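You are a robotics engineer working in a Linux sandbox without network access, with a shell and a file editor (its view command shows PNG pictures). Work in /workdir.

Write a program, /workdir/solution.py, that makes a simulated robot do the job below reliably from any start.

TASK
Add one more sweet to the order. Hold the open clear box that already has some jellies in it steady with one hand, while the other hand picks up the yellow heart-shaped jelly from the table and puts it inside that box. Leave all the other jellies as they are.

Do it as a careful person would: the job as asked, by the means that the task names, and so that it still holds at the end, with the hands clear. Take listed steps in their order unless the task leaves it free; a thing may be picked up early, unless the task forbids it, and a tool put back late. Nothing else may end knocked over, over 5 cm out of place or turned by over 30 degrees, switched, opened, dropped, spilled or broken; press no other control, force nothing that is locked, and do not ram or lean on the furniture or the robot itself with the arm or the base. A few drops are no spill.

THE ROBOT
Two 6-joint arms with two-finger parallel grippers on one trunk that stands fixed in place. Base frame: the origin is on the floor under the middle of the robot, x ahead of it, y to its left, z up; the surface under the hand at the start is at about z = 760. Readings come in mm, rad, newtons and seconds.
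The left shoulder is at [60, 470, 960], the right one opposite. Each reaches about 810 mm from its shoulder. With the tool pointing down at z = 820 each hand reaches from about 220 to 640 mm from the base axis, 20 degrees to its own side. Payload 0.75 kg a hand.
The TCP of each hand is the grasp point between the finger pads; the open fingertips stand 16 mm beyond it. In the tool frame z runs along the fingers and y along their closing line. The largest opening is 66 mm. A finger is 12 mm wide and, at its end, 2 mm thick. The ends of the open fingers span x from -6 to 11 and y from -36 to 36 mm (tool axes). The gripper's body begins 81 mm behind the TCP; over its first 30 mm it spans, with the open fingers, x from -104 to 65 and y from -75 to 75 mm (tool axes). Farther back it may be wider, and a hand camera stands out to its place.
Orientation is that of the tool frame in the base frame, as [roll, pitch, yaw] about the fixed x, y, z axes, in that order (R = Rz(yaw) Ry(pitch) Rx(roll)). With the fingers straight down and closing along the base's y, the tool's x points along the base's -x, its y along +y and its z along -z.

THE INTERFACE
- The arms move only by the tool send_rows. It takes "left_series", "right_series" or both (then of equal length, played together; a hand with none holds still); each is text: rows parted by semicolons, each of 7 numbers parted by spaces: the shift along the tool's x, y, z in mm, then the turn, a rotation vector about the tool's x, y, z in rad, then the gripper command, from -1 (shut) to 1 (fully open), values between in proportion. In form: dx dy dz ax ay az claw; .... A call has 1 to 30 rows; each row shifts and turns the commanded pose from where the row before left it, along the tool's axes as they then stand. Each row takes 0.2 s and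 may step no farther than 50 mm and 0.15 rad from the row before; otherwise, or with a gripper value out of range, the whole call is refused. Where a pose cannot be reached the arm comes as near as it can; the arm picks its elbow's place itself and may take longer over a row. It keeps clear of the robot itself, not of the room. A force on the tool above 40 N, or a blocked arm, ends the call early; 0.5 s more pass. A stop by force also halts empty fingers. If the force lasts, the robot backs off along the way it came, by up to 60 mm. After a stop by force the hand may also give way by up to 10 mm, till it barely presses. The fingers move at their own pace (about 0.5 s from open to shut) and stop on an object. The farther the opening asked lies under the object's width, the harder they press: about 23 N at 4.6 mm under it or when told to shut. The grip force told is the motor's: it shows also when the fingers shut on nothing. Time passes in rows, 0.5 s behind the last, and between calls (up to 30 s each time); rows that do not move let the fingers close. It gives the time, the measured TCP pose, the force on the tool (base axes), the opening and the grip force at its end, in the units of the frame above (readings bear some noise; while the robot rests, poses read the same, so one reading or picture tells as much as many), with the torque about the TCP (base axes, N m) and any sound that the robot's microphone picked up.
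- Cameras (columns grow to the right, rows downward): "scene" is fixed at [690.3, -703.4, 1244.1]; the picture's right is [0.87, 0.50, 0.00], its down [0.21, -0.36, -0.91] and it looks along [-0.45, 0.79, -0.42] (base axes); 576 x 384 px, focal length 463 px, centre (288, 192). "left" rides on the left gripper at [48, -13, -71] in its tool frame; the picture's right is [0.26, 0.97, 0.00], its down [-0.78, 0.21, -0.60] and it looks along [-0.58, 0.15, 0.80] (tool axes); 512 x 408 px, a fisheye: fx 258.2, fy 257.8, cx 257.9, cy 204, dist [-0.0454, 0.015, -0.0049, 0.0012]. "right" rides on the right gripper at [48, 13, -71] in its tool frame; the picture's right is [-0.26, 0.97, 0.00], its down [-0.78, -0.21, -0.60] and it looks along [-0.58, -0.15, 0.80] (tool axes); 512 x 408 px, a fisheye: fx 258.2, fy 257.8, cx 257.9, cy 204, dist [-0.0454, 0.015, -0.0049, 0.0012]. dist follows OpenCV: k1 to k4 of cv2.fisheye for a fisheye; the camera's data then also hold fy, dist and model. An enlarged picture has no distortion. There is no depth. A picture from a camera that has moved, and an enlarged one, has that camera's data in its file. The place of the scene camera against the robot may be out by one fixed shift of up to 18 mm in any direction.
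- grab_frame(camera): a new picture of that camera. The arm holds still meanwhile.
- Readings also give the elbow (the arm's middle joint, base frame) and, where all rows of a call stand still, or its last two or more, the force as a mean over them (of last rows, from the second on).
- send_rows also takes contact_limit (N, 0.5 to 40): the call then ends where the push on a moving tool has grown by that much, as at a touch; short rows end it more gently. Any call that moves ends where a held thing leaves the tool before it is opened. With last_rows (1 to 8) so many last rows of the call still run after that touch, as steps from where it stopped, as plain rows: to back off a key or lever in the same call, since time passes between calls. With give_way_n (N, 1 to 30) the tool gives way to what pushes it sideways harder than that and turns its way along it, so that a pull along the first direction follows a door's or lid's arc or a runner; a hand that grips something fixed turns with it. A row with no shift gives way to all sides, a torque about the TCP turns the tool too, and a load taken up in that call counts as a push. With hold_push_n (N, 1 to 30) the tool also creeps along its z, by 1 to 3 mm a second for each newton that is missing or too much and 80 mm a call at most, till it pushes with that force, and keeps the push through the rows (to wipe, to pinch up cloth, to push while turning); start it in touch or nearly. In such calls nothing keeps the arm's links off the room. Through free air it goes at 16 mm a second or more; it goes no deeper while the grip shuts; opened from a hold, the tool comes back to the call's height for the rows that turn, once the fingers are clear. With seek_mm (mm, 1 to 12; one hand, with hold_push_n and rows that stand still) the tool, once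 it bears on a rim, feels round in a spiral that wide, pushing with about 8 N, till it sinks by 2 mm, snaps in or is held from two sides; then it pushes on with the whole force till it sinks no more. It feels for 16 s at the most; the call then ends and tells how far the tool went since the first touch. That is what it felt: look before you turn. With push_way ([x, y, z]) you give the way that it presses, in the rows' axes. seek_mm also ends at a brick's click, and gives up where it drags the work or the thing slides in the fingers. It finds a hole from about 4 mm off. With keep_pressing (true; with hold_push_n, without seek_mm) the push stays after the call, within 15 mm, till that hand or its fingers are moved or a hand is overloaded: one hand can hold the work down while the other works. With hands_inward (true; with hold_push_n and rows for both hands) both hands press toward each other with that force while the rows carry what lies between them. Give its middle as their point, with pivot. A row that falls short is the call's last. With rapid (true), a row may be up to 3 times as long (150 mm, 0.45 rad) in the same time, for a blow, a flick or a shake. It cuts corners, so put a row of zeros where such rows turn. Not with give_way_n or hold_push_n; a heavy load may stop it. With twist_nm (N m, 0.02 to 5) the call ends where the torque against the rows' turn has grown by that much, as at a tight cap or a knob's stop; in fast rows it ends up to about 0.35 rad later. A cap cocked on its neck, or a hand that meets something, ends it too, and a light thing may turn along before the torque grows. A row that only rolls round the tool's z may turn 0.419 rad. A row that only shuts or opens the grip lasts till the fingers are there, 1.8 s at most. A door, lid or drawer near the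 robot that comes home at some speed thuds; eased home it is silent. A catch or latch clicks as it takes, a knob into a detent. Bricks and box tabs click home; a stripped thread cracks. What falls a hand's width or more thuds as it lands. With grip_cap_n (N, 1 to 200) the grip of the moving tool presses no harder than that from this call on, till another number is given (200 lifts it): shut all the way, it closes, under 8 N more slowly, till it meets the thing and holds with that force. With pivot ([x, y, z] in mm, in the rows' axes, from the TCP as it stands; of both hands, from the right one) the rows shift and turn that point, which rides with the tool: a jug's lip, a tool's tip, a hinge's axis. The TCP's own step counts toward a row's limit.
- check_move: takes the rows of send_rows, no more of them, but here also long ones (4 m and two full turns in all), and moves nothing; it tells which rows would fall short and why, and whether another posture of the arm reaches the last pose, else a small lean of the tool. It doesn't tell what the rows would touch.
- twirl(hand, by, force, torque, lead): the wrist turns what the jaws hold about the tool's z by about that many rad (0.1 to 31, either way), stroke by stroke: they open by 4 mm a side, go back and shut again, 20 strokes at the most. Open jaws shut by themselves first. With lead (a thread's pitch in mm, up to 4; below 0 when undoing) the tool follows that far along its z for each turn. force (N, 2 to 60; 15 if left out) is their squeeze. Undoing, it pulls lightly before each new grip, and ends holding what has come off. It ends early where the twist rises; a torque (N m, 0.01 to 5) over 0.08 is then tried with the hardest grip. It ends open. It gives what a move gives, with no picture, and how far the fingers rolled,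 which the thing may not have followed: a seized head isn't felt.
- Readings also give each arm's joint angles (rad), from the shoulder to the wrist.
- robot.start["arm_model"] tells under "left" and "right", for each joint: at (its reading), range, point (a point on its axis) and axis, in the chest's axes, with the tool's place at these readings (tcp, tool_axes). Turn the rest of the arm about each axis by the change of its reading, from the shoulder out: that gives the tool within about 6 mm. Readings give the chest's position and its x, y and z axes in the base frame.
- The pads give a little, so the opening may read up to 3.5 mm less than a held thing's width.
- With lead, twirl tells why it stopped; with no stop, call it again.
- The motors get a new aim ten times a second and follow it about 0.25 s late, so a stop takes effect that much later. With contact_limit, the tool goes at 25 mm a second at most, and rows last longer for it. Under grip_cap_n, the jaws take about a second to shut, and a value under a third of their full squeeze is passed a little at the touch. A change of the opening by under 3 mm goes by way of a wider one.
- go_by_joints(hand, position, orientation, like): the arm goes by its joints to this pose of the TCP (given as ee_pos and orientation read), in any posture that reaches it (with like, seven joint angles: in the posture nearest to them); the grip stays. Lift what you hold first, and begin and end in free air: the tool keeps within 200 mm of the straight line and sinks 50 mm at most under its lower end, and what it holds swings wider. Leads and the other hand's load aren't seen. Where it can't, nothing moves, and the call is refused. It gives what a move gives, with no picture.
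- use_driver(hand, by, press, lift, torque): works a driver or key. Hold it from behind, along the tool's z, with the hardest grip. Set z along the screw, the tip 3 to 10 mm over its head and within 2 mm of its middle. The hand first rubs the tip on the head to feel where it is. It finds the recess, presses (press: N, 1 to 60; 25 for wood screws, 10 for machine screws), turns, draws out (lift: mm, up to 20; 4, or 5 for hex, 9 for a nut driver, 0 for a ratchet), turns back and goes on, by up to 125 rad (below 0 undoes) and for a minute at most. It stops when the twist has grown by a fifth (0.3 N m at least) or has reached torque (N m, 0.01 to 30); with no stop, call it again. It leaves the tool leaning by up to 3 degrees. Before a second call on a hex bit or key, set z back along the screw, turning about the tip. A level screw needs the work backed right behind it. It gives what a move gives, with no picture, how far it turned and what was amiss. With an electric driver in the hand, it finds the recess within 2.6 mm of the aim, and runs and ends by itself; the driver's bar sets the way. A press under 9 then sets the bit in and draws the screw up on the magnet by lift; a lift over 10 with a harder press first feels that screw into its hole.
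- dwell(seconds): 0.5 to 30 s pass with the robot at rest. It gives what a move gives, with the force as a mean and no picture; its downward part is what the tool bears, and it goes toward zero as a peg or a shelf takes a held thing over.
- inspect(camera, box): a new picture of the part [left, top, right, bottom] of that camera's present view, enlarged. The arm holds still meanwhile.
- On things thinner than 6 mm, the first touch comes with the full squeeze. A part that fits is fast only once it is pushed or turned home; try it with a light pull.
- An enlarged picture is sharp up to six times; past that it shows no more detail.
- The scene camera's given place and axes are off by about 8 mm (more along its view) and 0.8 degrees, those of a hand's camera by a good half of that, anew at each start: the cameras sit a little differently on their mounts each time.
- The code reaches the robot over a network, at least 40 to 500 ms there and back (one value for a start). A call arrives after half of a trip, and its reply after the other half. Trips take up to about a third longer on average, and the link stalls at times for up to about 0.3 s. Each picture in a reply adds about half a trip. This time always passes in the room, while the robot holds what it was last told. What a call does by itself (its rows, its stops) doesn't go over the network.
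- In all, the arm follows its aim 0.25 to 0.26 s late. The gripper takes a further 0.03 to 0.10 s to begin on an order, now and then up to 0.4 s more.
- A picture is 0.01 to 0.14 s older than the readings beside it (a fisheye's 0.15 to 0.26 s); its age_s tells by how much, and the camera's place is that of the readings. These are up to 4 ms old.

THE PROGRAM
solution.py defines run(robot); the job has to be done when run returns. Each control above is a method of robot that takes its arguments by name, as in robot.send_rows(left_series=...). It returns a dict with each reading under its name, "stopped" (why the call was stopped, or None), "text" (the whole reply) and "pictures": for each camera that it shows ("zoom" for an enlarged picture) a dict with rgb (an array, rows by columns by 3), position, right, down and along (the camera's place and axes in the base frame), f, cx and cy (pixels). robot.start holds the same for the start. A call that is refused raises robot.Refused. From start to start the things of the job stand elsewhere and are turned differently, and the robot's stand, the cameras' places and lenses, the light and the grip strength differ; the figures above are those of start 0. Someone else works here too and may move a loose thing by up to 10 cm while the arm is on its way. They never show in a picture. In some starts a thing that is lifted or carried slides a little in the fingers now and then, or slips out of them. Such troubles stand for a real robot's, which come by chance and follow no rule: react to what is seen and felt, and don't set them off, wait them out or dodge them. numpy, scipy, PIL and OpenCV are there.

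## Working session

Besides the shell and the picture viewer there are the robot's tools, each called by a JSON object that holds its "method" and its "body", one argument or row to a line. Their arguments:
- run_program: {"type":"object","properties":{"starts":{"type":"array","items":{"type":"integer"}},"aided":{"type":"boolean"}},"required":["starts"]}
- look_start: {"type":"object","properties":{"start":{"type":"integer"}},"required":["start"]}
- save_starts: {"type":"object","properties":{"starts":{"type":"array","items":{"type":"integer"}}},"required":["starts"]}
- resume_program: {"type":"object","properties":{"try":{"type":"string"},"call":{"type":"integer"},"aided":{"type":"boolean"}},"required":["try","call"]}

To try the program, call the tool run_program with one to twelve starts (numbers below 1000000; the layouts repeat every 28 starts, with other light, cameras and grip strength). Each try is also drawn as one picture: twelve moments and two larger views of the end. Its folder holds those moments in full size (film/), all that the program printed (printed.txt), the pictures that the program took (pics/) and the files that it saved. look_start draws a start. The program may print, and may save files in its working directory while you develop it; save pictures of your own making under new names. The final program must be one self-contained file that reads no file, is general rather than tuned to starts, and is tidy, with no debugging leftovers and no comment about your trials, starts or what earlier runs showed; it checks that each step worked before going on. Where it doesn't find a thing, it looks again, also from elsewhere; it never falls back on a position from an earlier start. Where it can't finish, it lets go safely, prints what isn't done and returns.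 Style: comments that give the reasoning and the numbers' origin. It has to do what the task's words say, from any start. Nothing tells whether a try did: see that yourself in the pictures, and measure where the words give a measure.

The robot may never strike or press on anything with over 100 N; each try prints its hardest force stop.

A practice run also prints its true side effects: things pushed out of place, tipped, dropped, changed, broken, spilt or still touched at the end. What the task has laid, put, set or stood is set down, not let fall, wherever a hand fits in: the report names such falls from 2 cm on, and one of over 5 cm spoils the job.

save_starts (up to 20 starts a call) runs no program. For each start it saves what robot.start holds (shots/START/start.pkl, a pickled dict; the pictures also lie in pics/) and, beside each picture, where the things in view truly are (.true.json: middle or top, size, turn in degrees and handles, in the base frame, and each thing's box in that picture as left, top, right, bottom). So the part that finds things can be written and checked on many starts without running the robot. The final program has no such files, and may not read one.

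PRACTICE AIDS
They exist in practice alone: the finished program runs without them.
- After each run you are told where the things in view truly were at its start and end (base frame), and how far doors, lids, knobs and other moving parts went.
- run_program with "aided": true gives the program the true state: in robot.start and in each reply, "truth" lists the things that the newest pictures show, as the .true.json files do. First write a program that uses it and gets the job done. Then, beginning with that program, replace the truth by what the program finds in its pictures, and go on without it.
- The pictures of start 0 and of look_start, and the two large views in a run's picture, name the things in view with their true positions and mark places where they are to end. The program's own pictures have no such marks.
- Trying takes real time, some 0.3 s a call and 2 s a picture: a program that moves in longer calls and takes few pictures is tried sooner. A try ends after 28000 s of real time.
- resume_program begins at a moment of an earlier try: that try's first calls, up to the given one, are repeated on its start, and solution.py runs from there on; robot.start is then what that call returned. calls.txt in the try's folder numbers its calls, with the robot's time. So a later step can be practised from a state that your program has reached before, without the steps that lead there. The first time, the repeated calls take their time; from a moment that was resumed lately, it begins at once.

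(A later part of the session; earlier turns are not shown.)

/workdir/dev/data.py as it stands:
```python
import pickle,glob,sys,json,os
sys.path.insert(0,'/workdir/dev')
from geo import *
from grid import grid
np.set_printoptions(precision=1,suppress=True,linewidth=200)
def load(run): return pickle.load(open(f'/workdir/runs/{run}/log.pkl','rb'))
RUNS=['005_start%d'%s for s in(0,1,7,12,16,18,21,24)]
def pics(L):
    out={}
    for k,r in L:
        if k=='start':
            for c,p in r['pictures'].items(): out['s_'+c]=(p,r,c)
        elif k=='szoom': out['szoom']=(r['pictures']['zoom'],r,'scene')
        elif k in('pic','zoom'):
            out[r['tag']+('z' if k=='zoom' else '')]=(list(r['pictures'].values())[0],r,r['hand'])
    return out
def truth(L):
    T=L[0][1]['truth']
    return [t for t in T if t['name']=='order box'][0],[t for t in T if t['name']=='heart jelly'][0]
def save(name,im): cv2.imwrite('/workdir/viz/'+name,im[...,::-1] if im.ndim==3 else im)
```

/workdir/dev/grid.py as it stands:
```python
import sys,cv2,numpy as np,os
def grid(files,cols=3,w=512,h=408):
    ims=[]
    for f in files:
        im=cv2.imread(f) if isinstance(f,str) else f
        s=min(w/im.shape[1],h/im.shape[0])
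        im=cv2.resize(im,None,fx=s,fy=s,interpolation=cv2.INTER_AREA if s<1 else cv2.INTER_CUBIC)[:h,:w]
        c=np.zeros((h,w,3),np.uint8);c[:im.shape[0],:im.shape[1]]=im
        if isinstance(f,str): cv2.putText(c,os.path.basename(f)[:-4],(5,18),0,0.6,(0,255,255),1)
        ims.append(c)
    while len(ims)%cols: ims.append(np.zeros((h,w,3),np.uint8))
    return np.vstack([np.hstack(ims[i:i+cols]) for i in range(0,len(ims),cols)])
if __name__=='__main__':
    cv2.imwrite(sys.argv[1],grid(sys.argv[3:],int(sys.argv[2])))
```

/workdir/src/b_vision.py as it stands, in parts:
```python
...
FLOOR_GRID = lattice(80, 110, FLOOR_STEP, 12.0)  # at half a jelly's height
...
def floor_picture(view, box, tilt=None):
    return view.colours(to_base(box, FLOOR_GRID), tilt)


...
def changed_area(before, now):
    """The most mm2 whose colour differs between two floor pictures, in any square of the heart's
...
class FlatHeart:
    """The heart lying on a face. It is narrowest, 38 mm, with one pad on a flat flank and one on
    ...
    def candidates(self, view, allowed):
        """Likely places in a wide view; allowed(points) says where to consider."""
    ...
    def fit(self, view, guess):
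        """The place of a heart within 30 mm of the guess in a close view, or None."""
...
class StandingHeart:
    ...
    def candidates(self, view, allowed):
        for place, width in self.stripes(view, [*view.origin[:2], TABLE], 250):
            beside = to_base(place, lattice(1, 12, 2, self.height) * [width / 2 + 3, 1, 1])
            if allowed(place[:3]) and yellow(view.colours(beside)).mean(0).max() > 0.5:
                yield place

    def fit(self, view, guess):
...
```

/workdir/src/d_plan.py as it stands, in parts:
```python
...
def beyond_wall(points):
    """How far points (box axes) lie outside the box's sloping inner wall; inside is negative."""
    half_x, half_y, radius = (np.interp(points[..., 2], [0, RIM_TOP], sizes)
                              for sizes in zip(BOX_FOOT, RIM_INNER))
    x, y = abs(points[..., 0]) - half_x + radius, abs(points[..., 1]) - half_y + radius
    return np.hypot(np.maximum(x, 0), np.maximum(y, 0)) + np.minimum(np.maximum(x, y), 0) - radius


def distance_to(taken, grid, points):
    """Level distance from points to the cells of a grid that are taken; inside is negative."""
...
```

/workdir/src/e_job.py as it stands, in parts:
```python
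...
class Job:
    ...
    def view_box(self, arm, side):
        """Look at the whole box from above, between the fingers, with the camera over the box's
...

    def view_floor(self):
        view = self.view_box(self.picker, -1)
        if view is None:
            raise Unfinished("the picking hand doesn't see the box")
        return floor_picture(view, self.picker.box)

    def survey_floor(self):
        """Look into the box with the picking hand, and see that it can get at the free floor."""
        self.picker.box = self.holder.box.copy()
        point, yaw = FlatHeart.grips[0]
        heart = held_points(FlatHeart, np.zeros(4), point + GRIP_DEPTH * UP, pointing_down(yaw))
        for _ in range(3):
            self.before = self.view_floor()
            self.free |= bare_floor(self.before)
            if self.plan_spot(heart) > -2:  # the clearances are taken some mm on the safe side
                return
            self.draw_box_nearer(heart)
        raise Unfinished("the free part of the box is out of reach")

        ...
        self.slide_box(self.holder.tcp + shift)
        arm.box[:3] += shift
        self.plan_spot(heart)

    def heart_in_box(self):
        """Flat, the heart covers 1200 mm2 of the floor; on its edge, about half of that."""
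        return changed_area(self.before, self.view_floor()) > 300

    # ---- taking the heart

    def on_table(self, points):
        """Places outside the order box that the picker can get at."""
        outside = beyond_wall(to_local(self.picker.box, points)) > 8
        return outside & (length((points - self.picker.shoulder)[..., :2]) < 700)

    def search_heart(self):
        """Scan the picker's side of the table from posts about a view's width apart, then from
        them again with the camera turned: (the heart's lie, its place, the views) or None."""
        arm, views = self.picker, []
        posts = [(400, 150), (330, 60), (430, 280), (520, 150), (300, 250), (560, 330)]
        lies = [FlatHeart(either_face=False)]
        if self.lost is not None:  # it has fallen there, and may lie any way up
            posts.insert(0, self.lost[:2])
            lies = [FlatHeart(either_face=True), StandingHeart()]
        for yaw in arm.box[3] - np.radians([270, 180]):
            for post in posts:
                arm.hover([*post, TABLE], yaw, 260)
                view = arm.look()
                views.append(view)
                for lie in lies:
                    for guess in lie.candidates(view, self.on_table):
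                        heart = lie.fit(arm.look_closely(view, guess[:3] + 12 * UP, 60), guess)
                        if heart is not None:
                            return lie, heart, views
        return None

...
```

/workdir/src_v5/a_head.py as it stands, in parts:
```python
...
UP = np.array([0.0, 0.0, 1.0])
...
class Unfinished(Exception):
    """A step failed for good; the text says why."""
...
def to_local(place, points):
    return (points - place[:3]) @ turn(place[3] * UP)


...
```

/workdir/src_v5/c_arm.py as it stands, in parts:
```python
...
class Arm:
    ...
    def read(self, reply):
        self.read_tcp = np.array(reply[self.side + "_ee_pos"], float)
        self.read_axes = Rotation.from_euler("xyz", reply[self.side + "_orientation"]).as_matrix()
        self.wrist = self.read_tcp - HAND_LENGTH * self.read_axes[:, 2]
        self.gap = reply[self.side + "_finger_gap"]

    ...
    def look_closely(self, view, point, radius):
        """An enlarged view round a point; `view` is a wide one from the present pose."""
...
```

```bash
cd /workdir && cat dev/h.py dev/wrap.py; cat dev/inject_modes.py | head -40
```

```text
import sys;sys.path.insert(0,'/workdir/dev')
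from data import *
from grid import grid as tile
VERB=[1]
def dbg(*a):
    if VERB[0]: print('   ',*[round(x,2) if isinstance(x,float) else x for x in a])
for f in sorted(glob.glob('/workdir/src/[a-e]_*.py')): exec(compile(open(f).read(),f,'exec'))
class FA:
    def __init__(s,r,h,mount=np.zeros(3),tilt=np.zeros(3)):
        s.side=h;s.read_tcp=np.array(r[h+'_ee_pos']);s.read_axes=Rot.from_euler('xyz',r[h+'_orientation']).as_matrix();s.gap=r[h+'_finger_gap']
        s.wrist=s.read_tcp-200*s.read_axes[:,2];s.mount=mount;s.tilt=tilt;s.load=None
def shot(s):
    st=pickle.load(open(f'/workdir/shots/{s}/start.pkl','rb'));T=sum([json.load(open(f))['things'] for f in glob.glob(f'/workdir/shots/{s}/pics/*.true.json')],[])
    b=[t for t in T if t['name']=='order box'][0];h=[t for t in T if t['name']=='heart jelly' and t['centre'][2]<770.5][0]
    return st,b,h
import re
def nums(t): return np.array([float(x) for x in re.findall(r'-?\d+\.?\d*',t)])
class Try:
    "views of an earlier try, with the mount and tilt that it had then"
    def __init__(s,name):
        name=name if 'start' in name else name.replace('_','_start');s.name=name;s.L=load(name)
        s.D=[(int(l[1:l.index(']')]),l[l.index(']')+1:].strip()) for l in open(f'/workdir/runs/{name}/dbg.txt') if l[0]=='[']
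        s.mount={t.split()[1]:nums(t)[:3] for c,t in s.D if t.startswith('mount')}
    def lines(s,k): return [(c,nums(t)) for c,t in s.D if t.startswith(k)]
    def boxfit(s,call):
        h=s.L[call][1]['camera'];F=[(c,n[7],n) for c,n in s.lines('box') if c<=call and s.L[c][1].get('camera')==h and n[7]>.55 and n[6]>.15]
        if not F: return None,np.zeros(3)
        n=max(F,key=lambda f:f[:2])[2];return np.r_[n[:3],np.radians(n[3])],np.radians([*n[4:6],0])
    def view(s,call):
        n,k,r=s.L[call];h=k['camera'];rd=[l[2] for l in s.L[:call] if h+'_ee_pos' in l[2]][-1]
        s.arm=FA(rd,h,s.mount[h],s.boxfit(call)[1]);return View(list(r['pictures'].values())[0],s.arm)
def overlay(v,Q,z=3,size=None):
    im=cv2.resize(v.lens['rgb'],None,fx=z,fy=z,interpolation=cv2.INTER_CUBIC);Q=(Q+.5)*z-.5
    for q in Q:cv2.circle(im,tuple((q*8).astype(int)),12,(255,0,0),-1,cv2.LINE_AA,3)
    return im if size is None else cv2.getRectSubPix(im,(size,size),tuple(Q.mean(0).round()))


# ---- development wrapper ----
import pickle as _pk, traceback as _tb
_core = run
class _Spy:
    def __init__(s, robot):
        s._r, s.log, s.start, s.Refused = robot, [('start', {}, robot.start)], robot.start, robot.Refused
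    def __getattr__(s, n):
        f = getattr(s._r, n)
        def g(**k):
            r = f(**k); s.log.append((n, k, r)); return r
        return g
_F = None
def dbg(*a):
    with np.printoptions(precision=1, suppress=True, linewidth=200):
        print('[%d]' % (len(_S.log) - 1), *[round(x, 2) if isinstance(x, float) else x for x in a], file=_F, flush=True)
def run(robot):
    global _F, _S
    _F = open('dbg.txt', 'w'); _S = _Spy(robot)
    try: _core(_S)
    except Exception: print(_tb.format_exc()[-900:])
    finally: _pk.dump(_S.log, open('log.pkl', 'wb')); _F.close()

_ca = changed_area
def changed_area(a, b):
    r = _ca(a, b); dbg('new area', r); return r

_n = {'a': 0}
def _mode(robot):
    z = robot.start['left_ee_pos']
    return MODES[min(MODES, key=lambda k: np.linalg.norm(np.array(k) - z))]
_approach = Arm.approach
def _app(self, tcp, axes, rise):
    import inspect
    m = _mode(self.robot); fr = inspect.currentframe().f_back
    ok = _approach(self, tcp, axes, rise)
    if _n['a'] == 0 and m[0] == fr.f_code.co_name and rise == m[1]:
        _n['a'] = 1; dbg('STOP injected', m)
        if m[0] == 'pick_heart': fr.f_locals['heart'][:2] += m[2]
        if m[0] == 'hold_box': self.box[:2] += m[2]
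    if m[0] == 'giveup' and fr.f_code.co_name == 'lower_heart' and rise == 65: return False
    return ok
Arm.approach = _app
_init = Job.__init__
def _ini(self, robot):
    global REACH
    if _mode(robot)[0] == 'reach': REACH = _mode(robot)[1]
    _init(self, robot)
Job.__init__ = _ini
_rise = Arm.rise_to
def _ris(self, height, pace=12.0):
    if _mode(self.robot)[0] == 'shake' and self.side == 'left' and self.opening == 0 and _n['a'] == 0:
        _n['a'] = 1
        self.go(*self.reaching(self.tcp + 40 * UP, self.axes))
        self.set_fingers(0, grip_cap_n=1)
        for k in range(4):
            if not self.send([[0, 0, -140, 0, 0, 0], [0, 0, 120, 0, 0, 0], [0, 0, -120, 0, 0, 0], [0, 0, 120, 0, 0, 0], [0] * 6, [0, 0, 20, 0, 0, 0]], rapid=True): break
        dbg('STOP shaken', self.gap)
    return _rise(self, height, pace)
Arm.rise_to = _ris
```

```bash
cd /workdir && cat dev/inject_stand.py; python - <<'E'
import re
p='src/e_job.py';s=open(p).read()
old=s[s.index("    def view_floor(self):"):s.index("    def survey_floor(self):")]
s=s.replace(old,'''    def look_into_box(self):
        """The picker's view of the box from above, and the picture of its floor."""
        view = self.view_box(self.picker, -1)
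        if view is None:
            raise Unfinished("the picking hand doesn't see the box")
        return view, floor_picture(view, self.picker.box)

''')
s=s.replace("            self.before = self.view_floor()\n","            _, self.before = self.look_into_box()\n")
old=s[s.index("    def heart_in_box(self):"):s.index("    # ---- taking the heart")]
s=s.replace(old,'''    def on_free_floor(self, points):
        points = to_local(self.picker.box, points)
        return (beyond_wall(points) < -8) & (distance_to(~self.free, FLOOR_GRID, points) > 0)

    def heart_in_box(self):
        """Flat, the heart covers 1200 mm2 of the floor; on its edge, about half of that. With its
        white side up it may have the floor's colour: then its outline has to show there."""
        view, floor = self.look_into_box()
        return (changed_area(self.before, floor) > 300
                or self.find_heart(view, FlatHeart(either_face=True), self.on_free_floor) is not None)

''')
s=s.replace('''    def search_heart(self):
''','''    def find_heart(self, view, lie, allowed):
        """Look closely at the likely places in the picker's view: the heart's place, or None."""
        for guess in lie.candidates(view, allowed):
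            heart = lie.fit(self.picker.look_closely(view, guess[:3] + 12 * UP, 60), guess)
            if heart is not None:
                return heart
        return None

    def search_heart(self):
''')
s=s.replace('''                    for guess in lie.candidates(view, self.on_table):
                        heart = lie.fit(arm.look_closely(view, guess[:3] + 12 * UP, 60), guess)
                        if heart is not None:
                            return lie, heart, views
''','''                    heart = self.find_heart(view, lie, self.on_table)
                    if heart is not None:
                        return lie, heart, views
''')
open(p,'w').write(s)
E
awk 'length>100' src/e_job.py | grep -v dbg; sh dev/build.sh
```

```text
_lower = Job.lower_heart
def _stand(self):
    if self.lost is not None: return _lower(self)
    arm = self.picker
    rs = np.random.RandomState(int(self.robot.start['left_ee_pos'][2] * 10) % 1000)
    p = np.array([arm.box[0] - 50 + rs.uniform(-15, 15), arm.box[1] + 250 + rs.uniform(-30, 30), TABLE + 150])
    way = p - arm.shoulder; yaw = np.arctan2(way[1], way[0])
    arm.go(p, pointing_down(yaw))
    axes = turn(yaw * UP) @ turn([0, -1.35, 0]) @ turn([0,0,rs.choice([0, 0.3, -0.3])]) @ pointing_down(0)
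    for k in range(1, 4):
        a = turn(yaw * UP) @ turn([0, -0.42 * k, 0]) @ pointing_down(0)
        arm.go(p - 45 * UP * k / 3, a)
    arm.set_fingers(50); arm.opening = 0
    dbg('STOP injected stand .........', arm.tcp)
    arm.go(p + 30 * UP, pointing_down(yaw))
    return False
Job.lower_heart = _stand
                or self.find_heart(view, FlatHeart(either_face=True), self.on_free_floor) is not None)
```

{"method": "run_program", "body": {
  "starts": [6006]
}}

```text
start 6006: the program ran to its end; ended at 137 s after 60 calls; force stops 0; side effects: none; picture: runs/032_start6006/film.png
truly, at the start (base frame, mm): order box middle [430.0, -47.0, 808.0], turned 55.0 degrees; heart jelly middle [327.0, 170.0, 769.0]; flower jelly middle [367.0, -66.0, 793.0]; swirl jelly middle [367.0, -66.0, 774.0]; daisy jelly middle [435.0, 4.0, 792.0]; star jelly middle [413.0, -96.0, 773.0]; flower jelly middle [527.0, 129.0, 794.0]; shell jelly middle [451.0, -66.0, 794.0]; heart jelly middle [435.0, 4.0, 772.0]; flower jelly middle [406.0, -36.0, 772.0]; ring jelly middle [527.0, 128.0, 774.0]; ring jelly middle [457.0, -130.0, 774.0]; shell jelly middle [545.0, 75.0, 794.0]; rose jelly middle [453.0, -67.0, 773.0]; order box lid middle [619.0, 124.0, 870.0], turned 118.0 degrees; box lid middle [621.0, 119.0, 858.0], turned 116.0 degrees
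truly, at the end (base frame, mm): order box middle [431.0, -46.0, 808.0], turned 55.0 degrees; heart jelly middle [386.0, 21.0, 772.0]; dessert fork middle [425.0, -255.0, 764.0], turned 76.0 degrees; flower jelly middle [368.0, -65.0, 793.0]; star jelly middle [414.0, -95.0, 773.0]; ring jelly middle [458.0, -129.0, 774.0]; shell jelly middle [452.0, -65.0, 794.0]; swirl jelly middle [368.0, -66.0, 774.0]; crumpled tissue middle [508.0, -322.0, 772.0]; flower jelly middle [527.0, 129.0, 794.0]; rose jelly middle [454.0, -66.0, 773.0]; barcode sticker middle [541.0, -93.0, 806.0], turned 62.0 degrees; daisy jelly middle [499.0, -97.0, 772.0]; flower jelly middle [407.0, -35.0, 772.0]; ring jelly middle [527.0, 128.0, 774.0]; order box lid middle [619.0, 124.0, 870.0], turned 118.0 degrees
```

```bash
cd /workdir && cat > solution.py <<'E'
def run(robot):
    print(robot.start["text"][:900])
    print(list(robot.start))
    print([t for t in robot.start.get("truth", []) if "heart" in t["name"]][:1])
    raise SystemError("probe only")
E
```

```text
(no output)
```

{"method": "resume_program", "body": {
  "try": "031_start6006",
  "call": 37,
  "aided": true
}}

```text
start 6006: the program crashed; ended at 76 s after 0 calls; force stops 0; side effects: open box is still touched; heart jelly was let fall 3 cm into its place; picture: runs/033_start6006/film.png
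truly, at the start (base frame, mm): order box middle [430.0, -47.0, 808.0], turned 55.0 degrees; heart jelly middle [327.0, 170.0, 769.0]; flower jelly middle [367.0, -66.0, 793.0]; swirl jelly middle [367.0, -66.0, 774.0]; daisy jelly middle [435.0, 4.0, 792.0]; star jelly middle [413.0, -96.0, 773.0]; flower jelly middle [527.0, 129.0, 794.0]; shell jelly middle [451.0, -66.0, 794.0]; heart jelly middle [435.0, 4.0, 772.0]; flower jelly middle [406.0, -36.0, 772.0]; ring jelly middle [527.0, 128.0, 774.0]; ring jelly middle [457.0, -130.0, 774.0]; shell jelly middle [545.0, 75.0, 794.0]; rose jelly middle [453.0, -67.0, 773.0]; order box lid middle [619.0, 124.0, 870.0], turned 118.0 degrees; box lid middle [621.0, 119.0, 858.0], turned 116.0 degrees
truly, at the end (base frame, mm): order box middle [430.0, -48.0, 808.0], turned 55.0 degrees; heart jelly middle [313.0, 175.0, 773.0]; ring jelly middle [457.0, -131.0, 774.0]; star jelly middle [413.0, -97.0, 773.0]; shell jelly middle [451.0, -67.0, 794.0]; flower jelly middle [367.0, -67.0, 793.0]; rose jelly middle [453.0, -68.0, 773.0]; daisy jelly middle [498.0, -99.0, 772.0]; swirl jelly middle [367.0, -67.0, 774.0]; dessert fork middle [425.0, -255.0, 764.0], turned 76.0 degrees; barcode sticker middle [540.0, -95.0, 806.0], turned 62.0 degrees; flower jelly middle [407.0, -36.0, 772.0]; blossom jelly middle [566.0, -159.0, 771.0]; dahlia jelly middle [484.0, -24.0, 773.0]; flower jelly middle [528.0, -55.0, 772.0]; daisy jelly middle [435.0, 4.0, 792.0]
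clock: 76.3
left_ee_pos: [326.9, 164.7, 869.7]
left_orientation: [-3.135, 0.019, 3.107]
left_contact_force: [2.8, -3.8, 5.2]
left_moment: [0.33, 0.25, -0.03]
left_finger_gap: 17.2
left_gripper_force: 0.0
left_joint angles: [0.857, 0.307, 0.0, 1.822, -0.012, 0.995, 0.827]
left_elbow: [155.9, 359.2, 1227.9]
right_ee_pos: [421.0, -146.3, 853.1]
right_orientation: [3.074, -0.024, 2.506]
right_contact_force: [2.7, 2.3, 1.1]
right_moment: [-0.09, 0.1, -0.01]
right_finger_gap: 8.9
right_gripper_force: 16.2
right_joint angles: [0.714, 0.538, 0.0, 1.501, 0.045, 1.044, 1.328]
right_elbow: [214.9, -336.1, 1187.0]
left joints allow a turn about the tool's z of: [3.84, -2.094]
chest position: [-0.0, 0.1, 960.0]
chest axes: [[1.0, 0.0, 0.0001], [0.0, 1.0, 0.0], [-0.0001, 0.0, 1.0]]
stopped in row 9 (left hand): the held thing left the tool; the commanded pose is now the measured one
['stopped', 'text', 'clock', 'left_ee_pos', 'left_orientation', 'left_contact_force', 'left_moment', 'left_finger_gap', 'left_gripper_force', 'left_joint angles', 'left_elbow', 'right_ee_pos', 'right_orientation', 'right_contact_force', 'right_moment', 'right_finger_gap', 'right_gripper_force', 'right_joint angles', 'right_elbow', "left joints allow a turn about the tool's z of", 'chest position', 'chest axes', 'stopped in row 9 (left hand)', 'truth', 'pictures', 'arm_model']
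[{'name': 'heart jelly', 'centre': [313.0, 175.0, 773.0], 'corners': [[293.0, 168.0, 780.0], [307.0, 156.0, 779.0], [335.0, 170.0, 780.0], [312.0, 195.0, 778.0]], 'top_z': 782.0}]
Traceback (most recent call last):
  File "solution.py", line 5, in run
    raise SystemError("probe only")
SystemError: probe only
```

```bash
cd /workdir && cat > solution.py <<'E'
def show(r):
    h=[t for t in r.get("truth", []) if t["name"]=="heart jelly" and t["centre"][1]>60][:1]
    print(r["clock"], r["left_ee_pos"], r["left_finger_gap"], r["left_gripper_force"], r["stopped"], h and (h[0]["centre"], [c[2] for c in h[0]["corners"]]))
def run(robot):
    show(robot.start)
    show(robot.send_rows(left_series=";".join(["0 0 -12 0 0 0 -1"]*11+["0 0 0 0 0 0 -1"]*2)))
    show(robot.send_rows(left_series=";".join(["0 0 0 0 0 0 -1"]*10)))
    raise SystemExit
E
grep -n "fingers left\|grip off\|^\[3[0-9]\]\|^\[4[0-9]\]" runs/032_start6006/dbg.txt | cut -c1-140 | head -40; ls runs/032_start6006/pics | grep png | tr '\n' ' '
```

```text
46:[30]  go left [327.6 170.7 845.4] [0.1 1.9 0.9] reach 409.6 66.0
47:[31] heart [326.8 171.  761.4] 133.36 1.0 1.0 [100.  100.   45.6  35.6  30. ]
48:[32]  go left [325.3 168.5 809.4] [-0.4 -1.5 -1.7] reach 405.2 66.0
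49:[33] heart [325.8 170.  760.6] 133.51 1.0 0.9 [90.  90.  90.  24.4 50. ]
50:[34]  go left [324.2 167.5 783.6] [0.6 0.4 0.7] reach 402.0 66.0
51:[35] heart [325.2 169.2 760.2] 132.8 1.0 0.98 [97.8 97.8 97.8 55.6 40. ]
52:[35] grip off [ 1.2 -1.2  1. ]
53:[36] fingers left 32.0
54:[37]  go left [323.9 169.  920. ] [-0.9  2.4 -2.1] reach 429.7 29.7
55:[38] fingers left 29.7
56:[39] rooms 2 [ 7.1 15.   5.3]
57:[39] plan [28.  74.  18.5] [-8.  0. 86.] 5.34 [-22.  -19.2   4.1] [16.3 19.2 23.1]
58:[42]  go left [377.1  14.5 929.6] [ 0.1 -1.  -0.2] reach 589.3 29.7
59:[43] box [429.6 -42.1 763.7] [57.5  0.9  1.4] 0.31 0.97
60:[44]  go left [378.5  16.2 894. ] [-0.3 -0.  -0.5] reach 579.5 29.7
61:[45] box [428.4 -42.  762.9] [57.4  0.9  1.3] 0.25 1.0
62:[46]  go left [378.4  17.7 858.2] [ 0.6 -0.8  4. ] reach 571.3 29.7
63:[47] box [427.9 -42.3 762.5] [57.5  0.8  1.1] 0.2 0.96
64:[48]  go left [378.7  18.7 822.9] [-0.7  0.3 -0.7] reach 563.3 29.7
65:[49]  go left [379.6  19.8 792.9] [-0.3  0.6  0.9] reach 561.6 29.7
66:[49] release at [28.4 74.6 19.5]
67:[50] fingers left 45.9
000_left.png 000_right.png 000_scene.png 002_right.png 005_right.png 007_right.png 010_right.png 012_right.png 014_right.png 025_left.png 028_left.png 029_zoom.png 032_left.png 035_left.png 037_left.png 040_left.png 042_left.png 044_left.png 056_left.png 058_left.png 061_left.png 070_left.png 
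```

{"method": "resume_program", "body": {
  "try": "031_start6006",
  "call": 36,
  "aided": true
}}

```text
start 6006: the program ran to its end; ended at 79 s after 2 calls; force stops 0; side effects: open box is still touched; picture: runs/034_start6006/film.png
truly, at the start (base frame, mm): order box middle [430.0, -47.0, 808.0], turned 55.0 degrees; heart jelly middle [327.0, 170.0, 769.0]; flower jelly middle [367.0, -66.0, 793.0]; swirl jelly middle [367.0, -66.0, 774.0]; daisy jelly middle [435.0, 4.0, 792.0]; star jelly middle [413.0, -96.0, 773.0]; flower jelly middle [527.0, 129.0, 794.0]; shell jelly middle [451.0, -66.0, 794.0]; heart jelly middle [435.0, 4.0, 772.0]; flower jelly middle [406.0, -36.0, 772.0]; ring jelly middle [527.0, 128.0, 774.0]; ring jelly middle [457.0, -130.0, 774.0]; shell jelly middle [545.0, 75.0, 794.0]; rose jelly middle [453.0, -67.0, 773.0]; order box lid middle [619.0, 124.0, 870.0], turned 118.0 degrees; box lid middle [621.0, 119.0, 858.0], turned 116.0 degrees
truly, at the end (base frame, mm): order box middle [430.0, -48.0, 808.0], turned 55.0 degrees; heart jelly middle [304.0, 182.0, 773.0]; ring jelly middle [457.0, -131.0, 774.0]; star jelly middle [413.0, -97.0, 773.0]; shell jelly middle [451.0, -66.0, 794.0]; flower jelly middle [367.0, -67.0, 793.0]; rose jelly middle [453.0, -68.0, 773.0]; daisy jelly middle [498.0, -99.0, 772.0]; swirl jelly middle [367.0, -67.0, 774.0]; dessert fork middle [425.0, -255.0, 764.0], turned 76.0 degrees; barcode sticker middle [540.0, -95.0, 806.0], turned 62.0 degrees; flower jelly middle [407.0, -36.0, 772.0]; blossom jelly middle [566.0, -159.0, 771.0]; dahlia jelly middle [484.0, -24.0, 773.0]; flower jelly middle [528.0, -55.0, 772.0]; daisy jelly middle [435.0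, 4.0, 792.0]
74.0 [326.6, 164.9, 782.1] 32.0 2.3 None ([328.0, 171.0, 769.0], [761.0, 761.0, 760.0, 766.0])
76.4 [323.0, 168.7, 867.6] 15.2 0.1 stopped in row 10 (left hand): the held thing left the tool; the commanded pose is now the measured one ([304.0, 182.0, 773.0], [780.0, 779.0, 780.0, 778.0])
79.0 [322.4, 169.2, 865.5] 0.3 0.2 None ([304.0, 182.0, 773.0], [780.0, 779.0, 780.0, 778.0])
```

```bash
cd /workdir && cat dev/gaps.py; cat > solution.py <<'E'
def show(r):
    h=[t for t in r.get("truth", []) if t["name"]=="heart jelly" and t["centre"][1]>60][:1]
    print(r["clock"], r["left_ee_pos"], r["left_finger_gap"], r["left_gripper_force"], (r["stopped"] or "")[:20], h and (h[0]["centre"], [c[2] for c in h[0]["corners"]], h[0]["top_z"]))
def run(robot):
    show(robot.start)
    show(robot.send_rows(left_series=";".join(["0 0 0 0 0 0 -1"]*10)))
    for k in range(7):
        show(robot.send_rows(left_series=";".join(["0 0 -8 0 0 0 -1"]*1)))
E
python - <<'E'
import cv2, numpy as np
d='/workdir/runs/032_start6006/pics/'
ims=[cv2.imread(d+n+'.png')[80:300,130:390] for n in ['044_left','056_left','058_left','061_left']]
cv2.imwrite('/tmp/m.png', cv2.resize(np.hstack(ims),None,fx=1.3,fy=1.3))
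E
```

```text
exec(open('/workdir/dev/h.py').read())
for d in sorted(sum([glob.glob(f'/workdir/runs/{r}_start*') for r in sys.argv[1:]],[])):
    n=os.path.basename(d);T=Try(n)
    g=[(i,l[2]['left_finger_gap']) for i,l in enumerate(T.L) if 'left_ee_pos' in l[2] and l[2]['left_finger_gap']<44]
    v=np.array([x for i,x in g])
    if len(v) and np.ptp(v)>.7: print(n,' '.join('%d:%.1f'%x for x in g))
```

{"method": "resume_program", "body": {
  "try": "031_start6006",
  "call": 36,
  "aided": true
}}

```text
start 6006: the program ran to its end; ended at 82 s after 8 calls; force stops 0; side effects: open box is still touched; side heart is still touched; picture: runs/035_start6006/film.png
truly, at the start (base frame, mm): order box middle [430.0, -47.0, 808.0], turned 55.0 degrees; heart jelly middle [327.0, 170.0, 769.0]; flower jelly middle [367.0, -66.0, 793.0]; swirl jelly middle [367.0, -66.0, 774.0]; daisy jelly middle [435.0, 4.0, 792.0]; star jelly middle [413.0, -96.0, 773.0]; flower jelly middle [527.0, 129.0, 794.0]; shell jelly middle [451.0, -66.0, 794.0]; heart jelly middle [435.0, 4.0, 772.0]; flower jelly middle [406.0, -36.0, 772.0]; ring jelly middle [527.0, 128.0, 774.0]; ring jelly middle [457.0, -130.0, 774.0]; shell jelly middle [545.0, 75.0, 794.0]; rose jelly middle [453.0, -67.0, 773.0]; order box lid middle [619.0, 124.0, 870.0], turned 118.0 degrees; box lid middle [621.0, 119.0, 858.0], turned 116.0 degrees
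truly, at the end (base frame, mm): order box middle [430.0, -48.0, 808.0], turned 55.0 degrees; heart jelly middle [321.0, 178.0, 809.0]; ring jelly middle [457.0, -131.0, 774.0]; star jelly middle [413.0, -97.0, 773.0]; shell jelly middle [451.0, -67.0, 794.0]; flower jelly middle [367.0, -67.0, 793.0]; rose jelly middle [453.0, -68.0, 773.0]; daisy jelly middle [498.0, -99.0, 772.0]; swirl jelly middle [367.0, -67.0, 774.0]; dessert fork middle [425.0, -255.0, 764.0], turned 76.0 degrees; barcode sticker middle [540.0, -95.0, 806.0], turned 62.0 degrees; flower jelly middle [407.0, -36.0, 772.0]; blossom jelly middle [566.0, -159.0, 771.0]; dahlia jelly middle [484.0, -24.0, 773.0]; flower jelly middle [528.0, -55.0, 772.0]; daisy jelly middle [435.0, 4.0, 792.0]
74.0 [326.6, 164.9, 782.1] 32.0 2.3  ([328.0, 171.0, 769.0], [761.0, 761.0, 760.0, 766.0], 783.0)
76.5 [326.4, 165.1, 781.8] 32.0 2.2  ([328.0, 171.0, 769.0], [760.0, 761.0, 760.0, 765.0], 783.0)
77.3 [324.6, 167.1, 781.6] 32.0 2.0  ([326.0, 173.0, 769.0], [760.0, 761.0, 760.0, 766.0], 783.0)
78.6 [321.7, 170.4, 784.1] 29.4 4.7  ([322.0, 176.0, 771.0], [762.0, 762.0, 762.0, 768.0], 785.0)
79.3 [321.2, 171.6, 791.1] 29.4 3.8  ([321.0, 177.0, 778.0], [770.0, 769.0, 769.0, 776.0], 793.0)
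80.1 [320.7, 171.9, 799.0] 29.4 4.3  ([321.0, 178.0, 786.0], [777.0, 777.0, 777.0, 784.0], 801.0)
80.9 [321.0, 171.7, 806.2] 29.4 3.4  ([321.0, 177.0, 793.0], [785.0, 784.0, 784.0, 791.0], 808.0)
81.6 [320.5, 172.1, 813.5] 29.4 3.7  ([321.0, 178.0, 801.0], [792.0, 791.0, 792.0, 798.0], 815.0)
82.4 [320.5, 172.0, 821.9] 29.4 4.3  ([321.0, 178.0, 809.0], [800.0, 799.0, 800.0, 806.0], 823.0)
```

View /tmp/m.png

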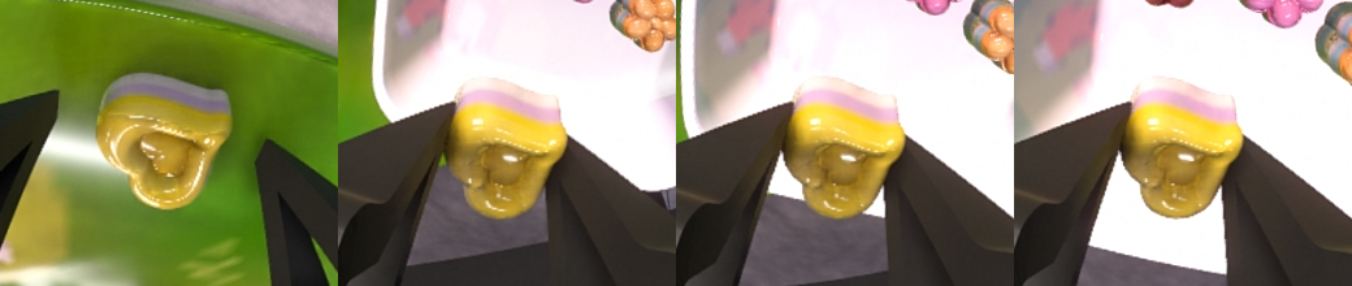

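```bash
cd /workdir && cat > dev/gaps2.py <<'E'
exec(open('/workdir/dev/h.py').read())
for d in sorted(sum([glob.glob(f'/workdir/runs/{r}_start*') for r in sys.argv[1:]],[])):
    n=os.path.basename(d)
    try: L=load(n)
    except Exception: continue
    g=[(l[2]['left_finger_gap'],l[2]['left_gripper_force']) for i,l in enumerate(L) if 'left_ee_pos' in l[2] and l[2]['left_finger_gap']<44]
    cap=[l[1]['grip_cap_n'] for l in L if 'grip_cap_n' in l[1] and 'left_series' in l[1]]
    if g: print(n,cap[:4],' '.join('%.1f/%.1f'%x for x in g[:3]+g[-1:]))
E
python dev/gaps2.py '00?' '01[0-2]' 025 026 027 029 | cut -c1-100
```

```text
Traceback (most recent call last):
  File "/workdir/dev/gaps2.py", line 6, in <module>
    g=[(l[2]['left_finger_gap'],l[2]['left_gripper_force']) for i,l in enumerate(L) if 'left_ee_pos' in l[2] and l[2]['left_finger_gap']<44]
                                                                                                        ~^^^
IndexError: tuple index out of range
```

```bash
cd /workdir && sed -i 's/    except Exception: continue/    except Exception: continue\n    if len(L[0])<3: continue/' dev/gaps2.py && python dev/gaps2.py '00?' '01[0-2]' 025 026 027 029 2>&1| cut -c1-100; for d in runs/00[1-9]*; do if grep -q "grip_cap_n" $d/solution.py 2>/dev/null; then echo $d $(grep -ho "grip_cap_n *= *[a-zA-Z_0-9.]*\|HEART_GRIP *= *[0-9, ]*" $d/solution.py | sort -u | tr '\n' ' '); fi; done | head -30
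```

```text
009_start0 [8] 26.5/6.4 26.0/6.4 26.0/6.5 25.9/6.7
009_start1 [8] 26.9/5.6 26.9/5.1 26.9/5.3 26.9/5.8
009_start3 [8] 27.0/6.6 26.7/6.3 26.4/6.8 26.4/6.1
010_start3 [2, 3, 4, 5] 19.8/0.1 19.8/0.0 19.8/0.1 29.1/3.8
010_start7 [2, 3, 4, 5] 19.9/0.0 19.9/0.1 19.9/0.1 27.7/5.8
010_start9 [2, 3, 4, 5] 19.8/0.0 19.8/0.1 19.8/0.0 28.6/4.3
011_start10 [4] 31.4/2.2 31.4/2.6 31.4/3.0 31.4/1.9
011_start11 [4] 31.7/2.9 31.4/2.8 31.4/2.7 27.8/4.0
011_start12 [4] 31.7/2.8 31.7/2.4 31.7/2.2 29.0/4.8
011_start13 [4] 31.7/2.9 31.7/3.0 31.7/2.4 31.7/2.3
011_start14 [4] 31.6/3.0 28.7/3.6 28.7/4.8 28.7/3.6
011_start15 [4] 32.2/2.0 29.4/3.4 29.4/4.1 29.2/2.6
011_start16 [4] 30.7/2.5 30.7/2.6 30.7/3.0 30.7/2.8
011_start2 [4] 29.3/4.4 29.3/4.1 29.3/3.9 29.3/3.8
011_start4 [4] 29.8/4.1 29.4/3.6 29.4/3.7 29.4/3.5
011_start5 [4] 29.6/3.6 29.4/4.0 29.4/3.2 29.1/2.9
011_start6 [4] 31.6/2.7 31.6/2.8 31.6/2.9 28.4/4.4
011_start8 [4] 32.0/3.1 29.8/3.0 29.4/3.5 29.4/3.8
012_start5 [] 29.1/3.1 29.1/3.1
025_start20 [4] 31.5/2.7 31.5/1.9 31.5/1.9 31.5/2.0
025_start200 [4] 31.9/2.9 29.5/3.5 29.5/3.9 29.5/4.4
025_start201 [4] 31.5/2.4 31.5/2.4 31.5/2.2 31.5/2.8
025_start202 [4] 32.0/2.7 31.6/2.1 31.6/2.0 28.9/3.8
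025_start203 [4] 31.6/2.3 31.6/2.2 31.6/2.9 31.6/1.9
025_start204 [4] 30.0/3.8 29.8/3.9 29.8/3.7 29.8/3.6
025_start205 [4] 31.9/2.6 31.7/2.3 31.7/2.7 31.7/2.2
025_start206 [4] 31.5/2.6 31.5/2.9 31.5/2.6 31.5/2.1
025_start207 [4] 31.5/2.2 31.4/1.9 31.4/2.1 31.4/2.7
025_start208 [4] 31.7/2.4 31.7/2.6 31.7/2.4 28.1/4.9
025_start209 [4] 31.5/2.9 31.5/2.4 31.5/2.3 31.5/2.5
025_start217 [4] 31.5/2.6 31.5/1.7 31.5/3.2 28.6/4.6
026_start1001 [4] 31.8/2.5 29.7/3.0 29.7/3.0 29.7/3.4
026_start123457 [4] 30.0/3.5 30.0/3.3 30.0/3.0 30.0/3.9
026_start17003 [4] 31.9/2.3 27.5/5.1 27.5/4.5 27.5/5.7
026_start2314 [4] 31.2/2.7 28.1/2.8 28.1/3.4 28.1/3.4
026_start314159 [4] 31.9/2.5 29.2/4.1 29.2/3.8 29.2/3.9
026_start40411 [4] 31.7/3.0 31.7/2.6 31.7/2.5 31.7/3.2
026_start500026 [4] 31.8/3.0 29.4/3.7 29.4/4.4 29.4/4.3
026_start5077 [4] 31.5/2.4 31.5/3.0 31.5/2.4 31.5/2.9
026_start777001 [4] 31.6/3.1 31.6/2.4 31.6/2.4 27.7/4.8
026_start88888 [4] 30.0/3.8 30.7/3.4 30.7/3.2 30.7/3.3
026_start9130 [4] 31.5/2.7 31.5/1.5 31.5/2.3 31.5/2.4
026_start999983 [4] 31.6/2.7 31.6/2.6 31.6/2.8 31.6/2.0
027_start3000 [4] 31.7/2.8 31.7/1.9 31.7/2.2 29.2/3.8
027_start3002 [4] 31.5/3.1 31.5/3.0 31.5/2.5 31.5/2.7
027_start3003 [4] 31.6/2.4 31.6/2.7 31.6/2.7 31.6/2.3
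027_start3005 [4] 29.9/3.8 29.8/3.5 29.8/3.7 29.8/3.7
027_start3010 [4] 31.9/2.1 28.5/4.7 28.5/5.0 28.5/4.1
027_start3011 [4] 31.9/2.4 30.0/3.7 30.0/3.7 30.0/3.4
027_start3013 [4] 31.2/2.8 31.2/2.4 31.2/2.2 31.2/2.0
027_start3017 [4] 32.0/1.5 31.8/3.0 31.8/2.5 28.0/4.9
027_start3018 [4] 31.7/3.3 29.0/3.9 29.0/3.8 29.0/4.3
027_start3019 [4] 31.4/2.8 31.4/2.4 31.4/2.5 31.4/2.3
027_start3020 [4] 31.5/3.0 31.5/2.2 31.5/2.7 31.5/2.6
027_start3021 [4] 31.5/3.0 31.5/2.6 31.5/2.6 31.5/2.4
029_start413 [4] 31.0/2.9 31.0/3.1 31.0/3.3 31.0/3.3
029_start420 [4] 31.5/2.9 28.6/4.4 28.6/4.1 28.6/4.3
029_start423 [4] 31.5/2.0 31.5/2.2 31.5/2.4 31.5/2.6
029_start430 [4] 30.2/4.1 30.1/3.3 30.1/3.3 30.1/3.7
029_start441 [4] 31.5/2.6 31.5/2.3 31.5/2.1 31.5/2.7
029_start442 [4] 29.7/4.1 29.7/3.6 29.7/3.6 29.7/3.4
029_start446 [4] 31.4/2.8 31.4/2.2 31.4/2.3 31.4/2.5
029_start469 [4] 29.1/4.1 29.1/3.5 29.1/3.4 29.1/3.4
runs/008_start0 HEART_GRIP = 15, 8 grip_cap_n=BOX_GRIP grip_cap_n=HEART_GRIP
runs/008_start1 HEART_GRIP = 15, 8 grip_cap_n=BOX_GRIP grip_cap_n=HEART_GRIP
runs/008_start3 HEART_GRIP = 15, 8 grip_cap_n=BOX_GRIP grip_cap_n=HEART_GRIP
runs/009_start0 HEART_GRIP = 15, 8 grip_cap_n=BOX_GRIP grip_cap_n=HEART_GRIP
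runs/009_start1 HEART_GRIP = 15, 8 grip_cap_n=BOX_GRIP grip_cap_n=HEART_GRIP
runs/009_start3 HEART_GRIP = 15, 8 grip_cap_n=BOX_GRIP grip_cap_n=HEART_GRIP
```

```bash
cd /workdir && tail -5 runs/009_start0/printed.txt | cut -c1-200; tail -22 runs/010_start3/dbg.txt | cut -c1-160; tail -30 runs/010_start3/solution.py | grep -v "^$" | head -5; grep -n -B6 -A8 "for cap\|in (2, 3, 4, 5" runs/010_start3/solution.py | head -40; cat > solution.py <<'E'
def show(r):
    h=[t for t in r.get("truth", []) if t["name"]=="heart jelly" and t["centre"][1]>60][:1]
    print(r["clock"], r["left_ee_pos"], r["left_finger_gap"], r["left_gripper_force"], (r["stopped"] or "")[:20], h and (h[0]["centre"], [c[2] for c in h[0]["corners"]], h[0]["top_z"]))
def run(robot):
    show(robot.start)
    show(robot.send_rows(left_series=";".join(["0 0 0 0 0 0 -1"]*3), grip_cap_n=6))
    show(robot.send_rows(left_series=";".join(["0 0 -12 0 0 0 -1"]*11+["0 0 0 0 0 0 -1"]*2)))
    show(robot.send_rows(left_series=";".join(["0 0 0 0 0 0 -1"]*10)))
E
```

```text
[62] heart [341.3 167.8 760.2] 221.48 1.0 0.98 0.92 [97.8 42.2 47.7 37.8]
[62] tcp [339.8 171.7 776.2]
[63]  go left [339.8 171.7 783.2] [-0.1 -0.2 -6.7] reach 410 66.0
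[64]  go left [339.8 171.7 783.2] [-0.4 -0.2 -3.4] reach 410 66.0
[65]  go left [339.8 171.7 783.2] [ 0.3 -0.4  0.7] reach 410 66.0
[66] fingers left 33.9
[67] fingers left 44.7
[68] fingers left 31.8
[69] fingers left 44.7
[70] fingers left 31.8
[71] fingers left 44.7
[72] fingers left 30.3
[73] fingers left 45.3
[74] fingers left 29.1
[75] fingers left 45.0
[75] plan [28.  80.  19.1] [-8.  0. 90.] 5.75 [-14.9 -19.1   4.6] [23.6 19.1 23.6]
[76] fingers left 46.2
[77]  go left [340.8 170.7 920. ] [-0.6  0.9 -5.7] reach 437 46.2
[79]  go left [ 340.  235. 1030.] [-0.7  0.9  1.7] reach 454 66.0
[80] fingers right 45.9
[81]  go right [ 424.3 -152.8  920. ] [-1.7 -1.9 -4.6] reach 508 45.9
[82]  go right [ 340. -235. 1030.] [-0.9  0.5  4.3] reach 453 66.0
        if o==0:
            touch(arm,'heart',H[-1][0][2]);fit_heart(arm.look(),H[-1][0]);dbg('tcp',arm.tcp)
            arm.go(arm.tcp+7*UP,arm.axes,5,2)
            for cap in(2,3,4,5,6): sf(0,grip_cap_n=cap);sf(45)
        else: sf(o,**k)
879-    def fit_heart(v,g):
880-        r=fh(v,g);H.append(r);return r
881-    def f(o,**k):
882-        if o==0:
883-            touch(arm,'heart',H[-1][0][2]);fit_heart(arm.look(),H[-1][0]);dbg('tcp',arm.tcp)
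884-            arm.go(arm.tcp+7*UP,arm.axes,5,2)
885:            for cap in(2,3,4,5,6): sf(0,grip_cap_n=cap);sf(45)
886-        else: sf(o,**k)
887-    arm.set_fingers=f
888-    j.pick_heart(False);j.stand_by(arm);j.stand_by(j.holder)
889-
890-
891-# ---- development wrapper ----
892-import pickle as _pk, traceback as _tb
893-_core = run
```

{"method": "resume_program", "body": {
  "try": "031_start6006",
  "call": 36,
  "aided": true
}}

```text
start 6006: the program ran to its end; ended at 81 s after 3 calls; force stops 0; side effects: open box is still touched; side heart is still touched; picture: runs/036_start6006/film.png
truly, at the start (base frame, mm): order box middle [430.0, -47.0, 808.0], turned 55.0 degrees; heart jelly middle [327.0, 170.0, 769.0]; flower jelly middle [367.0, -66.0, 793.0]; swirl jelly middle [367.0, -66.0, 774.0]; daisy jelly middle [435.0, 4.0, 792.0]; star jelly middle [413.0, -96.0, 773.0]; flower jelly middle [527.0, 129.0, 794.0]; shell jelly middle [451.0, -66.0, 794.0]; heart jelly middle [435.0, 4.0, 772.0]; flower jelly middle [406.0, -36.0, 772.0]; ring jelly middle [527.0, 128.0, 774.0]; ring jelly middle [457.0, -130.0, 774.0]; shell jelly middle [545.0, 75.0, 794.0]; rose jelly middle [453.0, -67.0, 773.0]; order box lid middle [619.0, 124.0, 870.0], turned 118.0 degrees; box lid middle [621.0, 119.0, 858.0], turned 116.0 degrees
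truly, at the end (base frame, mm): order box middle [430.0, -48.0, 808.0], turned 55.0 degrees; heart jelly middle [322.0, 174.0, 887.0]; ring jelly middle [457.0, -131.0, 774.0]; star jelly middle [413.0, -97.0, 773.0]; shell jelly middle [451.0, -67.0, 794.0]; flower jelly middle [367.0, -67.0, 793.0]; rose jelly middle [453.0, -68.0, 773.0]; daisy jelly middle [498.0, -99.0, 772.0]; swirl jelly middle [367.0, -67.0, 774.0]; dessert fork middle [425.0, -255.0, 764.0], turned 76.0 degrees; barcode sticker middle [540.0, -95.0, 806.0], turned 62.0 degrees; flower jelly middle [407.0, -36.0, 772.0]; blossom jelly middle [566.0, -159.0, 771.0]; dahlia jelly middle [484.0, -24.0, 773.0]; flower jelly middle [528.0, -55.0, 772.0]; daisy jelly middle [435.0, 4.0, 792.0]
74.0 [326.6, 164.9, 782.1] 32.0 2.3  ([328.0, 171.0, 769.0], [761.0, 761.0, 760.0, 766.0], 783.0)
75.1 [326.5, 165.0, 782.0] 29.0 4.2  ([328.0, 171.0, 769.0], [760.0, 761.0, 760.0, 766.0], 784.0)
78.3 [321.9, 170.0, 899.0] 29.0 3.6  ([321.0, 175.0, 886.0], [878.0, 877.0, 877.0, 884.0], 901.0)
80.8 [322.5, 169.4, 900.1] 29.0 4.4  ([322.0, 174.0, 887.0], [879.0, 878.0, 878.0, 885.0], 902.0)
```

```bash
cd /workdir && cat > solution.py <<'E'
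def show(r):
    h=[t for t in r.get("truth", []) if t["name"]=="heart jelly" and t["centre"][1]>60][:1]
    print(r["clock"], r["left_ee_pos"], r["left_finger_gap"], r["left_gripper_force"], (r["stopped"] or "")[:20], h and (h[0]["centre"], [c[2] for c in h[0]["corners"]], h[0]["top_z"]), h and [k for k in h[0] if k not in ('name','centre','corners','top_z')])
def run(robot):
    show(robot.start)
    show(robot.send_rows(left_series=";".join(["0 0 0 0 0 0 -1"]*3), grip_cap_n=8))
    show(robot.send_rows(left_series=";".join(["0 0 -12 0 0 0 -1"]*11+["0 0 0 0 0 0 -1"]*2)))
    show(robot.send_rows(left_series=";".join(["0 0 0 0 0 0 -1"]*30)))
    show(robot.send_rows(left_series=";".join(["0 0 0 0 0 0 -1"]*30)))
    show(robot.send_rows(left_series=";".join(["0 0 12 0 0 0 -1"]*11+["0 0 0 0 0 0 -1"]*2)))
    show(robot.send_rows(left_series=";".join(["0 0 0 0 0 0 1"]*3)))
E
```

```text
(no output)
```

{"method": "resume_program", "body": {
  "try": "031_start6006",
  "call": 36,
  "aided": true
}}

```text
start 6006: the program ran to its end; ended at 96 s after 6 calls; force stops 0; side effects: open box is still touched; picture: runs/037_start6006/film.png
truly, at the start (base frame, mm): order box middle [430.0, -47.0, 808.0], turned 55.0 degrees; heart jelly middle [327.0, 170.0, 769.0]; flower jelly middle [367.0, -66.0, 793.0]; swirl jelly middle [367.0, -66.0, 774.0]; daisy jelly middle [435.0, 4.0, 792.0]; star jelly middle [413.0, -96.0, 773.0]; flower jelly middle [527.0, 129.0, 794.0]; shell jelly middle [451.0, -66.0, 794.0]; heart jelly middle [435.0, 4.0, 772.0]; flower jelly middle [406.0, -36.0, 772.0]; ring jelly middle [527.0, 128.0, 774.0]; ring jelly middle [457.0, -130.0, 774.0]; shell jelly middle [545.0, 75.0, 794.0]; rose jelly middle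 [453.0, -67.0, 773.0]; order box lid middle [619.0, 124.0, 870.0], turned 118.0 degrees; box lid middle [621.0, 119.0, 858.0], turned 116.0 degrees
truly, at the end (base frame, mm): order box middle [430.0, -48.0, 808.0], turned 55.0 degrees; heart jelly middle [328.0, 170.0, 769.0]; ring jelly middle [457.0, -131.0, 774.0]; star jelly middle [413.0, -97.0, 773.0]; shell jelly middle [451.0, -66.0, 794.0]; flower jelly middle [367.0, -67.0, 793.0]; rose jelly middle [453.0, -68.0, 773.0]; daisy jelly middle [498.0, -99.0, 772.0]; swirl jelly middle [367.0, -67.0, 774.0]; dessert fork middle [425.0, -255.0, 764.0], turned 76.0 degrees; barcode sticker middle [540.0, -95.0, 806.0], turned 62.0 degrees; flower jelly middle [407.0, -36.0, 772.0]; blossom jelly middle [566.0, -159.0, 771.0]; dahlia jelly middle [483.0, -24.0, 773.0]; flower jelly middle [528.0, -55.0, 772.0]; daisy jelly middle [435.0, 4.0, 792.0]
74.0 [326.6, 164.9, 782.1] 32.0 2.3  ([328.0, 171.0, 769.0], [761.0, 761.0, 760.0, 766.0], 783.0) []
75.1 [326.5, 165.0, 782.0] 27.1 6.0  ([328.0, 171.0, 769.0], [760.0, 761.0, 760.0, 765.0], 784.0) []
78.3 [321.9, 169.9, 899.1] 26.4 5.9  ([321.0, 174.0, 886.0], [878.0, 877.0, 877.0, 884.0], 901.0) []
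84.8 [322.9, 168.5, 901.6] 26.4 6.7  ([322.0, 173.0, 889.0], [880.0, 880.0, 880.0, 886.0], 904.0) []
91.4 [323.0, 167.9, 903.1] 26.4 6.0  ([323.0, 172.0, 890.0], [882.0, 881.0, 881.0, 887.0], 905.0) []
94.5 [326.4, 163.2, 783.8] 26.4 6.5  ([328.0, 169.0, 771.0], [762.0, 762.0, 762.0, 767.0], 785.0) []
96.3 [326.5, 163.2, 783.8] 66.0 0.0  ([328.0, 170.0, 769.0], [761.0, 761.0, 760.0, 766.0], 782.0) []
```

```bash
cd /workdir && printf 'def run(robot):\n    pass\n' > solution.py; for d in runs/008* runs/009* runs/010*; do echo $d $(tail -1 $d/calls.txt); done; python - <<'E'
exec(open('/workdir/dev/h.py').read())
for n in ['009_start0','009_start1','010_start7']:
    L=load(n)
    for i,l in enumerate(L):
        if 'grip_cap_n' in l[1] and 'left_series' in l[1]:
            print(n,i,l[1]['grip_cap_n'],l[2]['left_finger_gap'],l[2]['left_gripper_force'],l[2]['text'].split('chest axes')[1][60:300])
E
```

```text
runs/008_start0 77 143.9 s send_rows
runs/008_start1 84 163.0 s send_rows
runs/008_start3 82 143.3 s send_rows
runs/009_start0 102 217.4 s send_rows
runs/009_start1 64 149.9 s send_rows
runs/009_start3 65 137.4 s send_rows
runs/010_start3 82 159.5 s send_rows
runs/010_start7 78 154.8 s send_rows
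runs/010_start9 86 175.0 s send_rows
009_start0 77 8 26.5 6.4 
009_start1 37 8 26.9 5.6 
010_start7 63 2 32.4 2.0 
010_start7 65 3 31.6 2.4 
010_start7 67 4 30.4 3.4 
010_start7 69 5 30.4 3.9 
010_start7 71 6 27.7 5.8 
```

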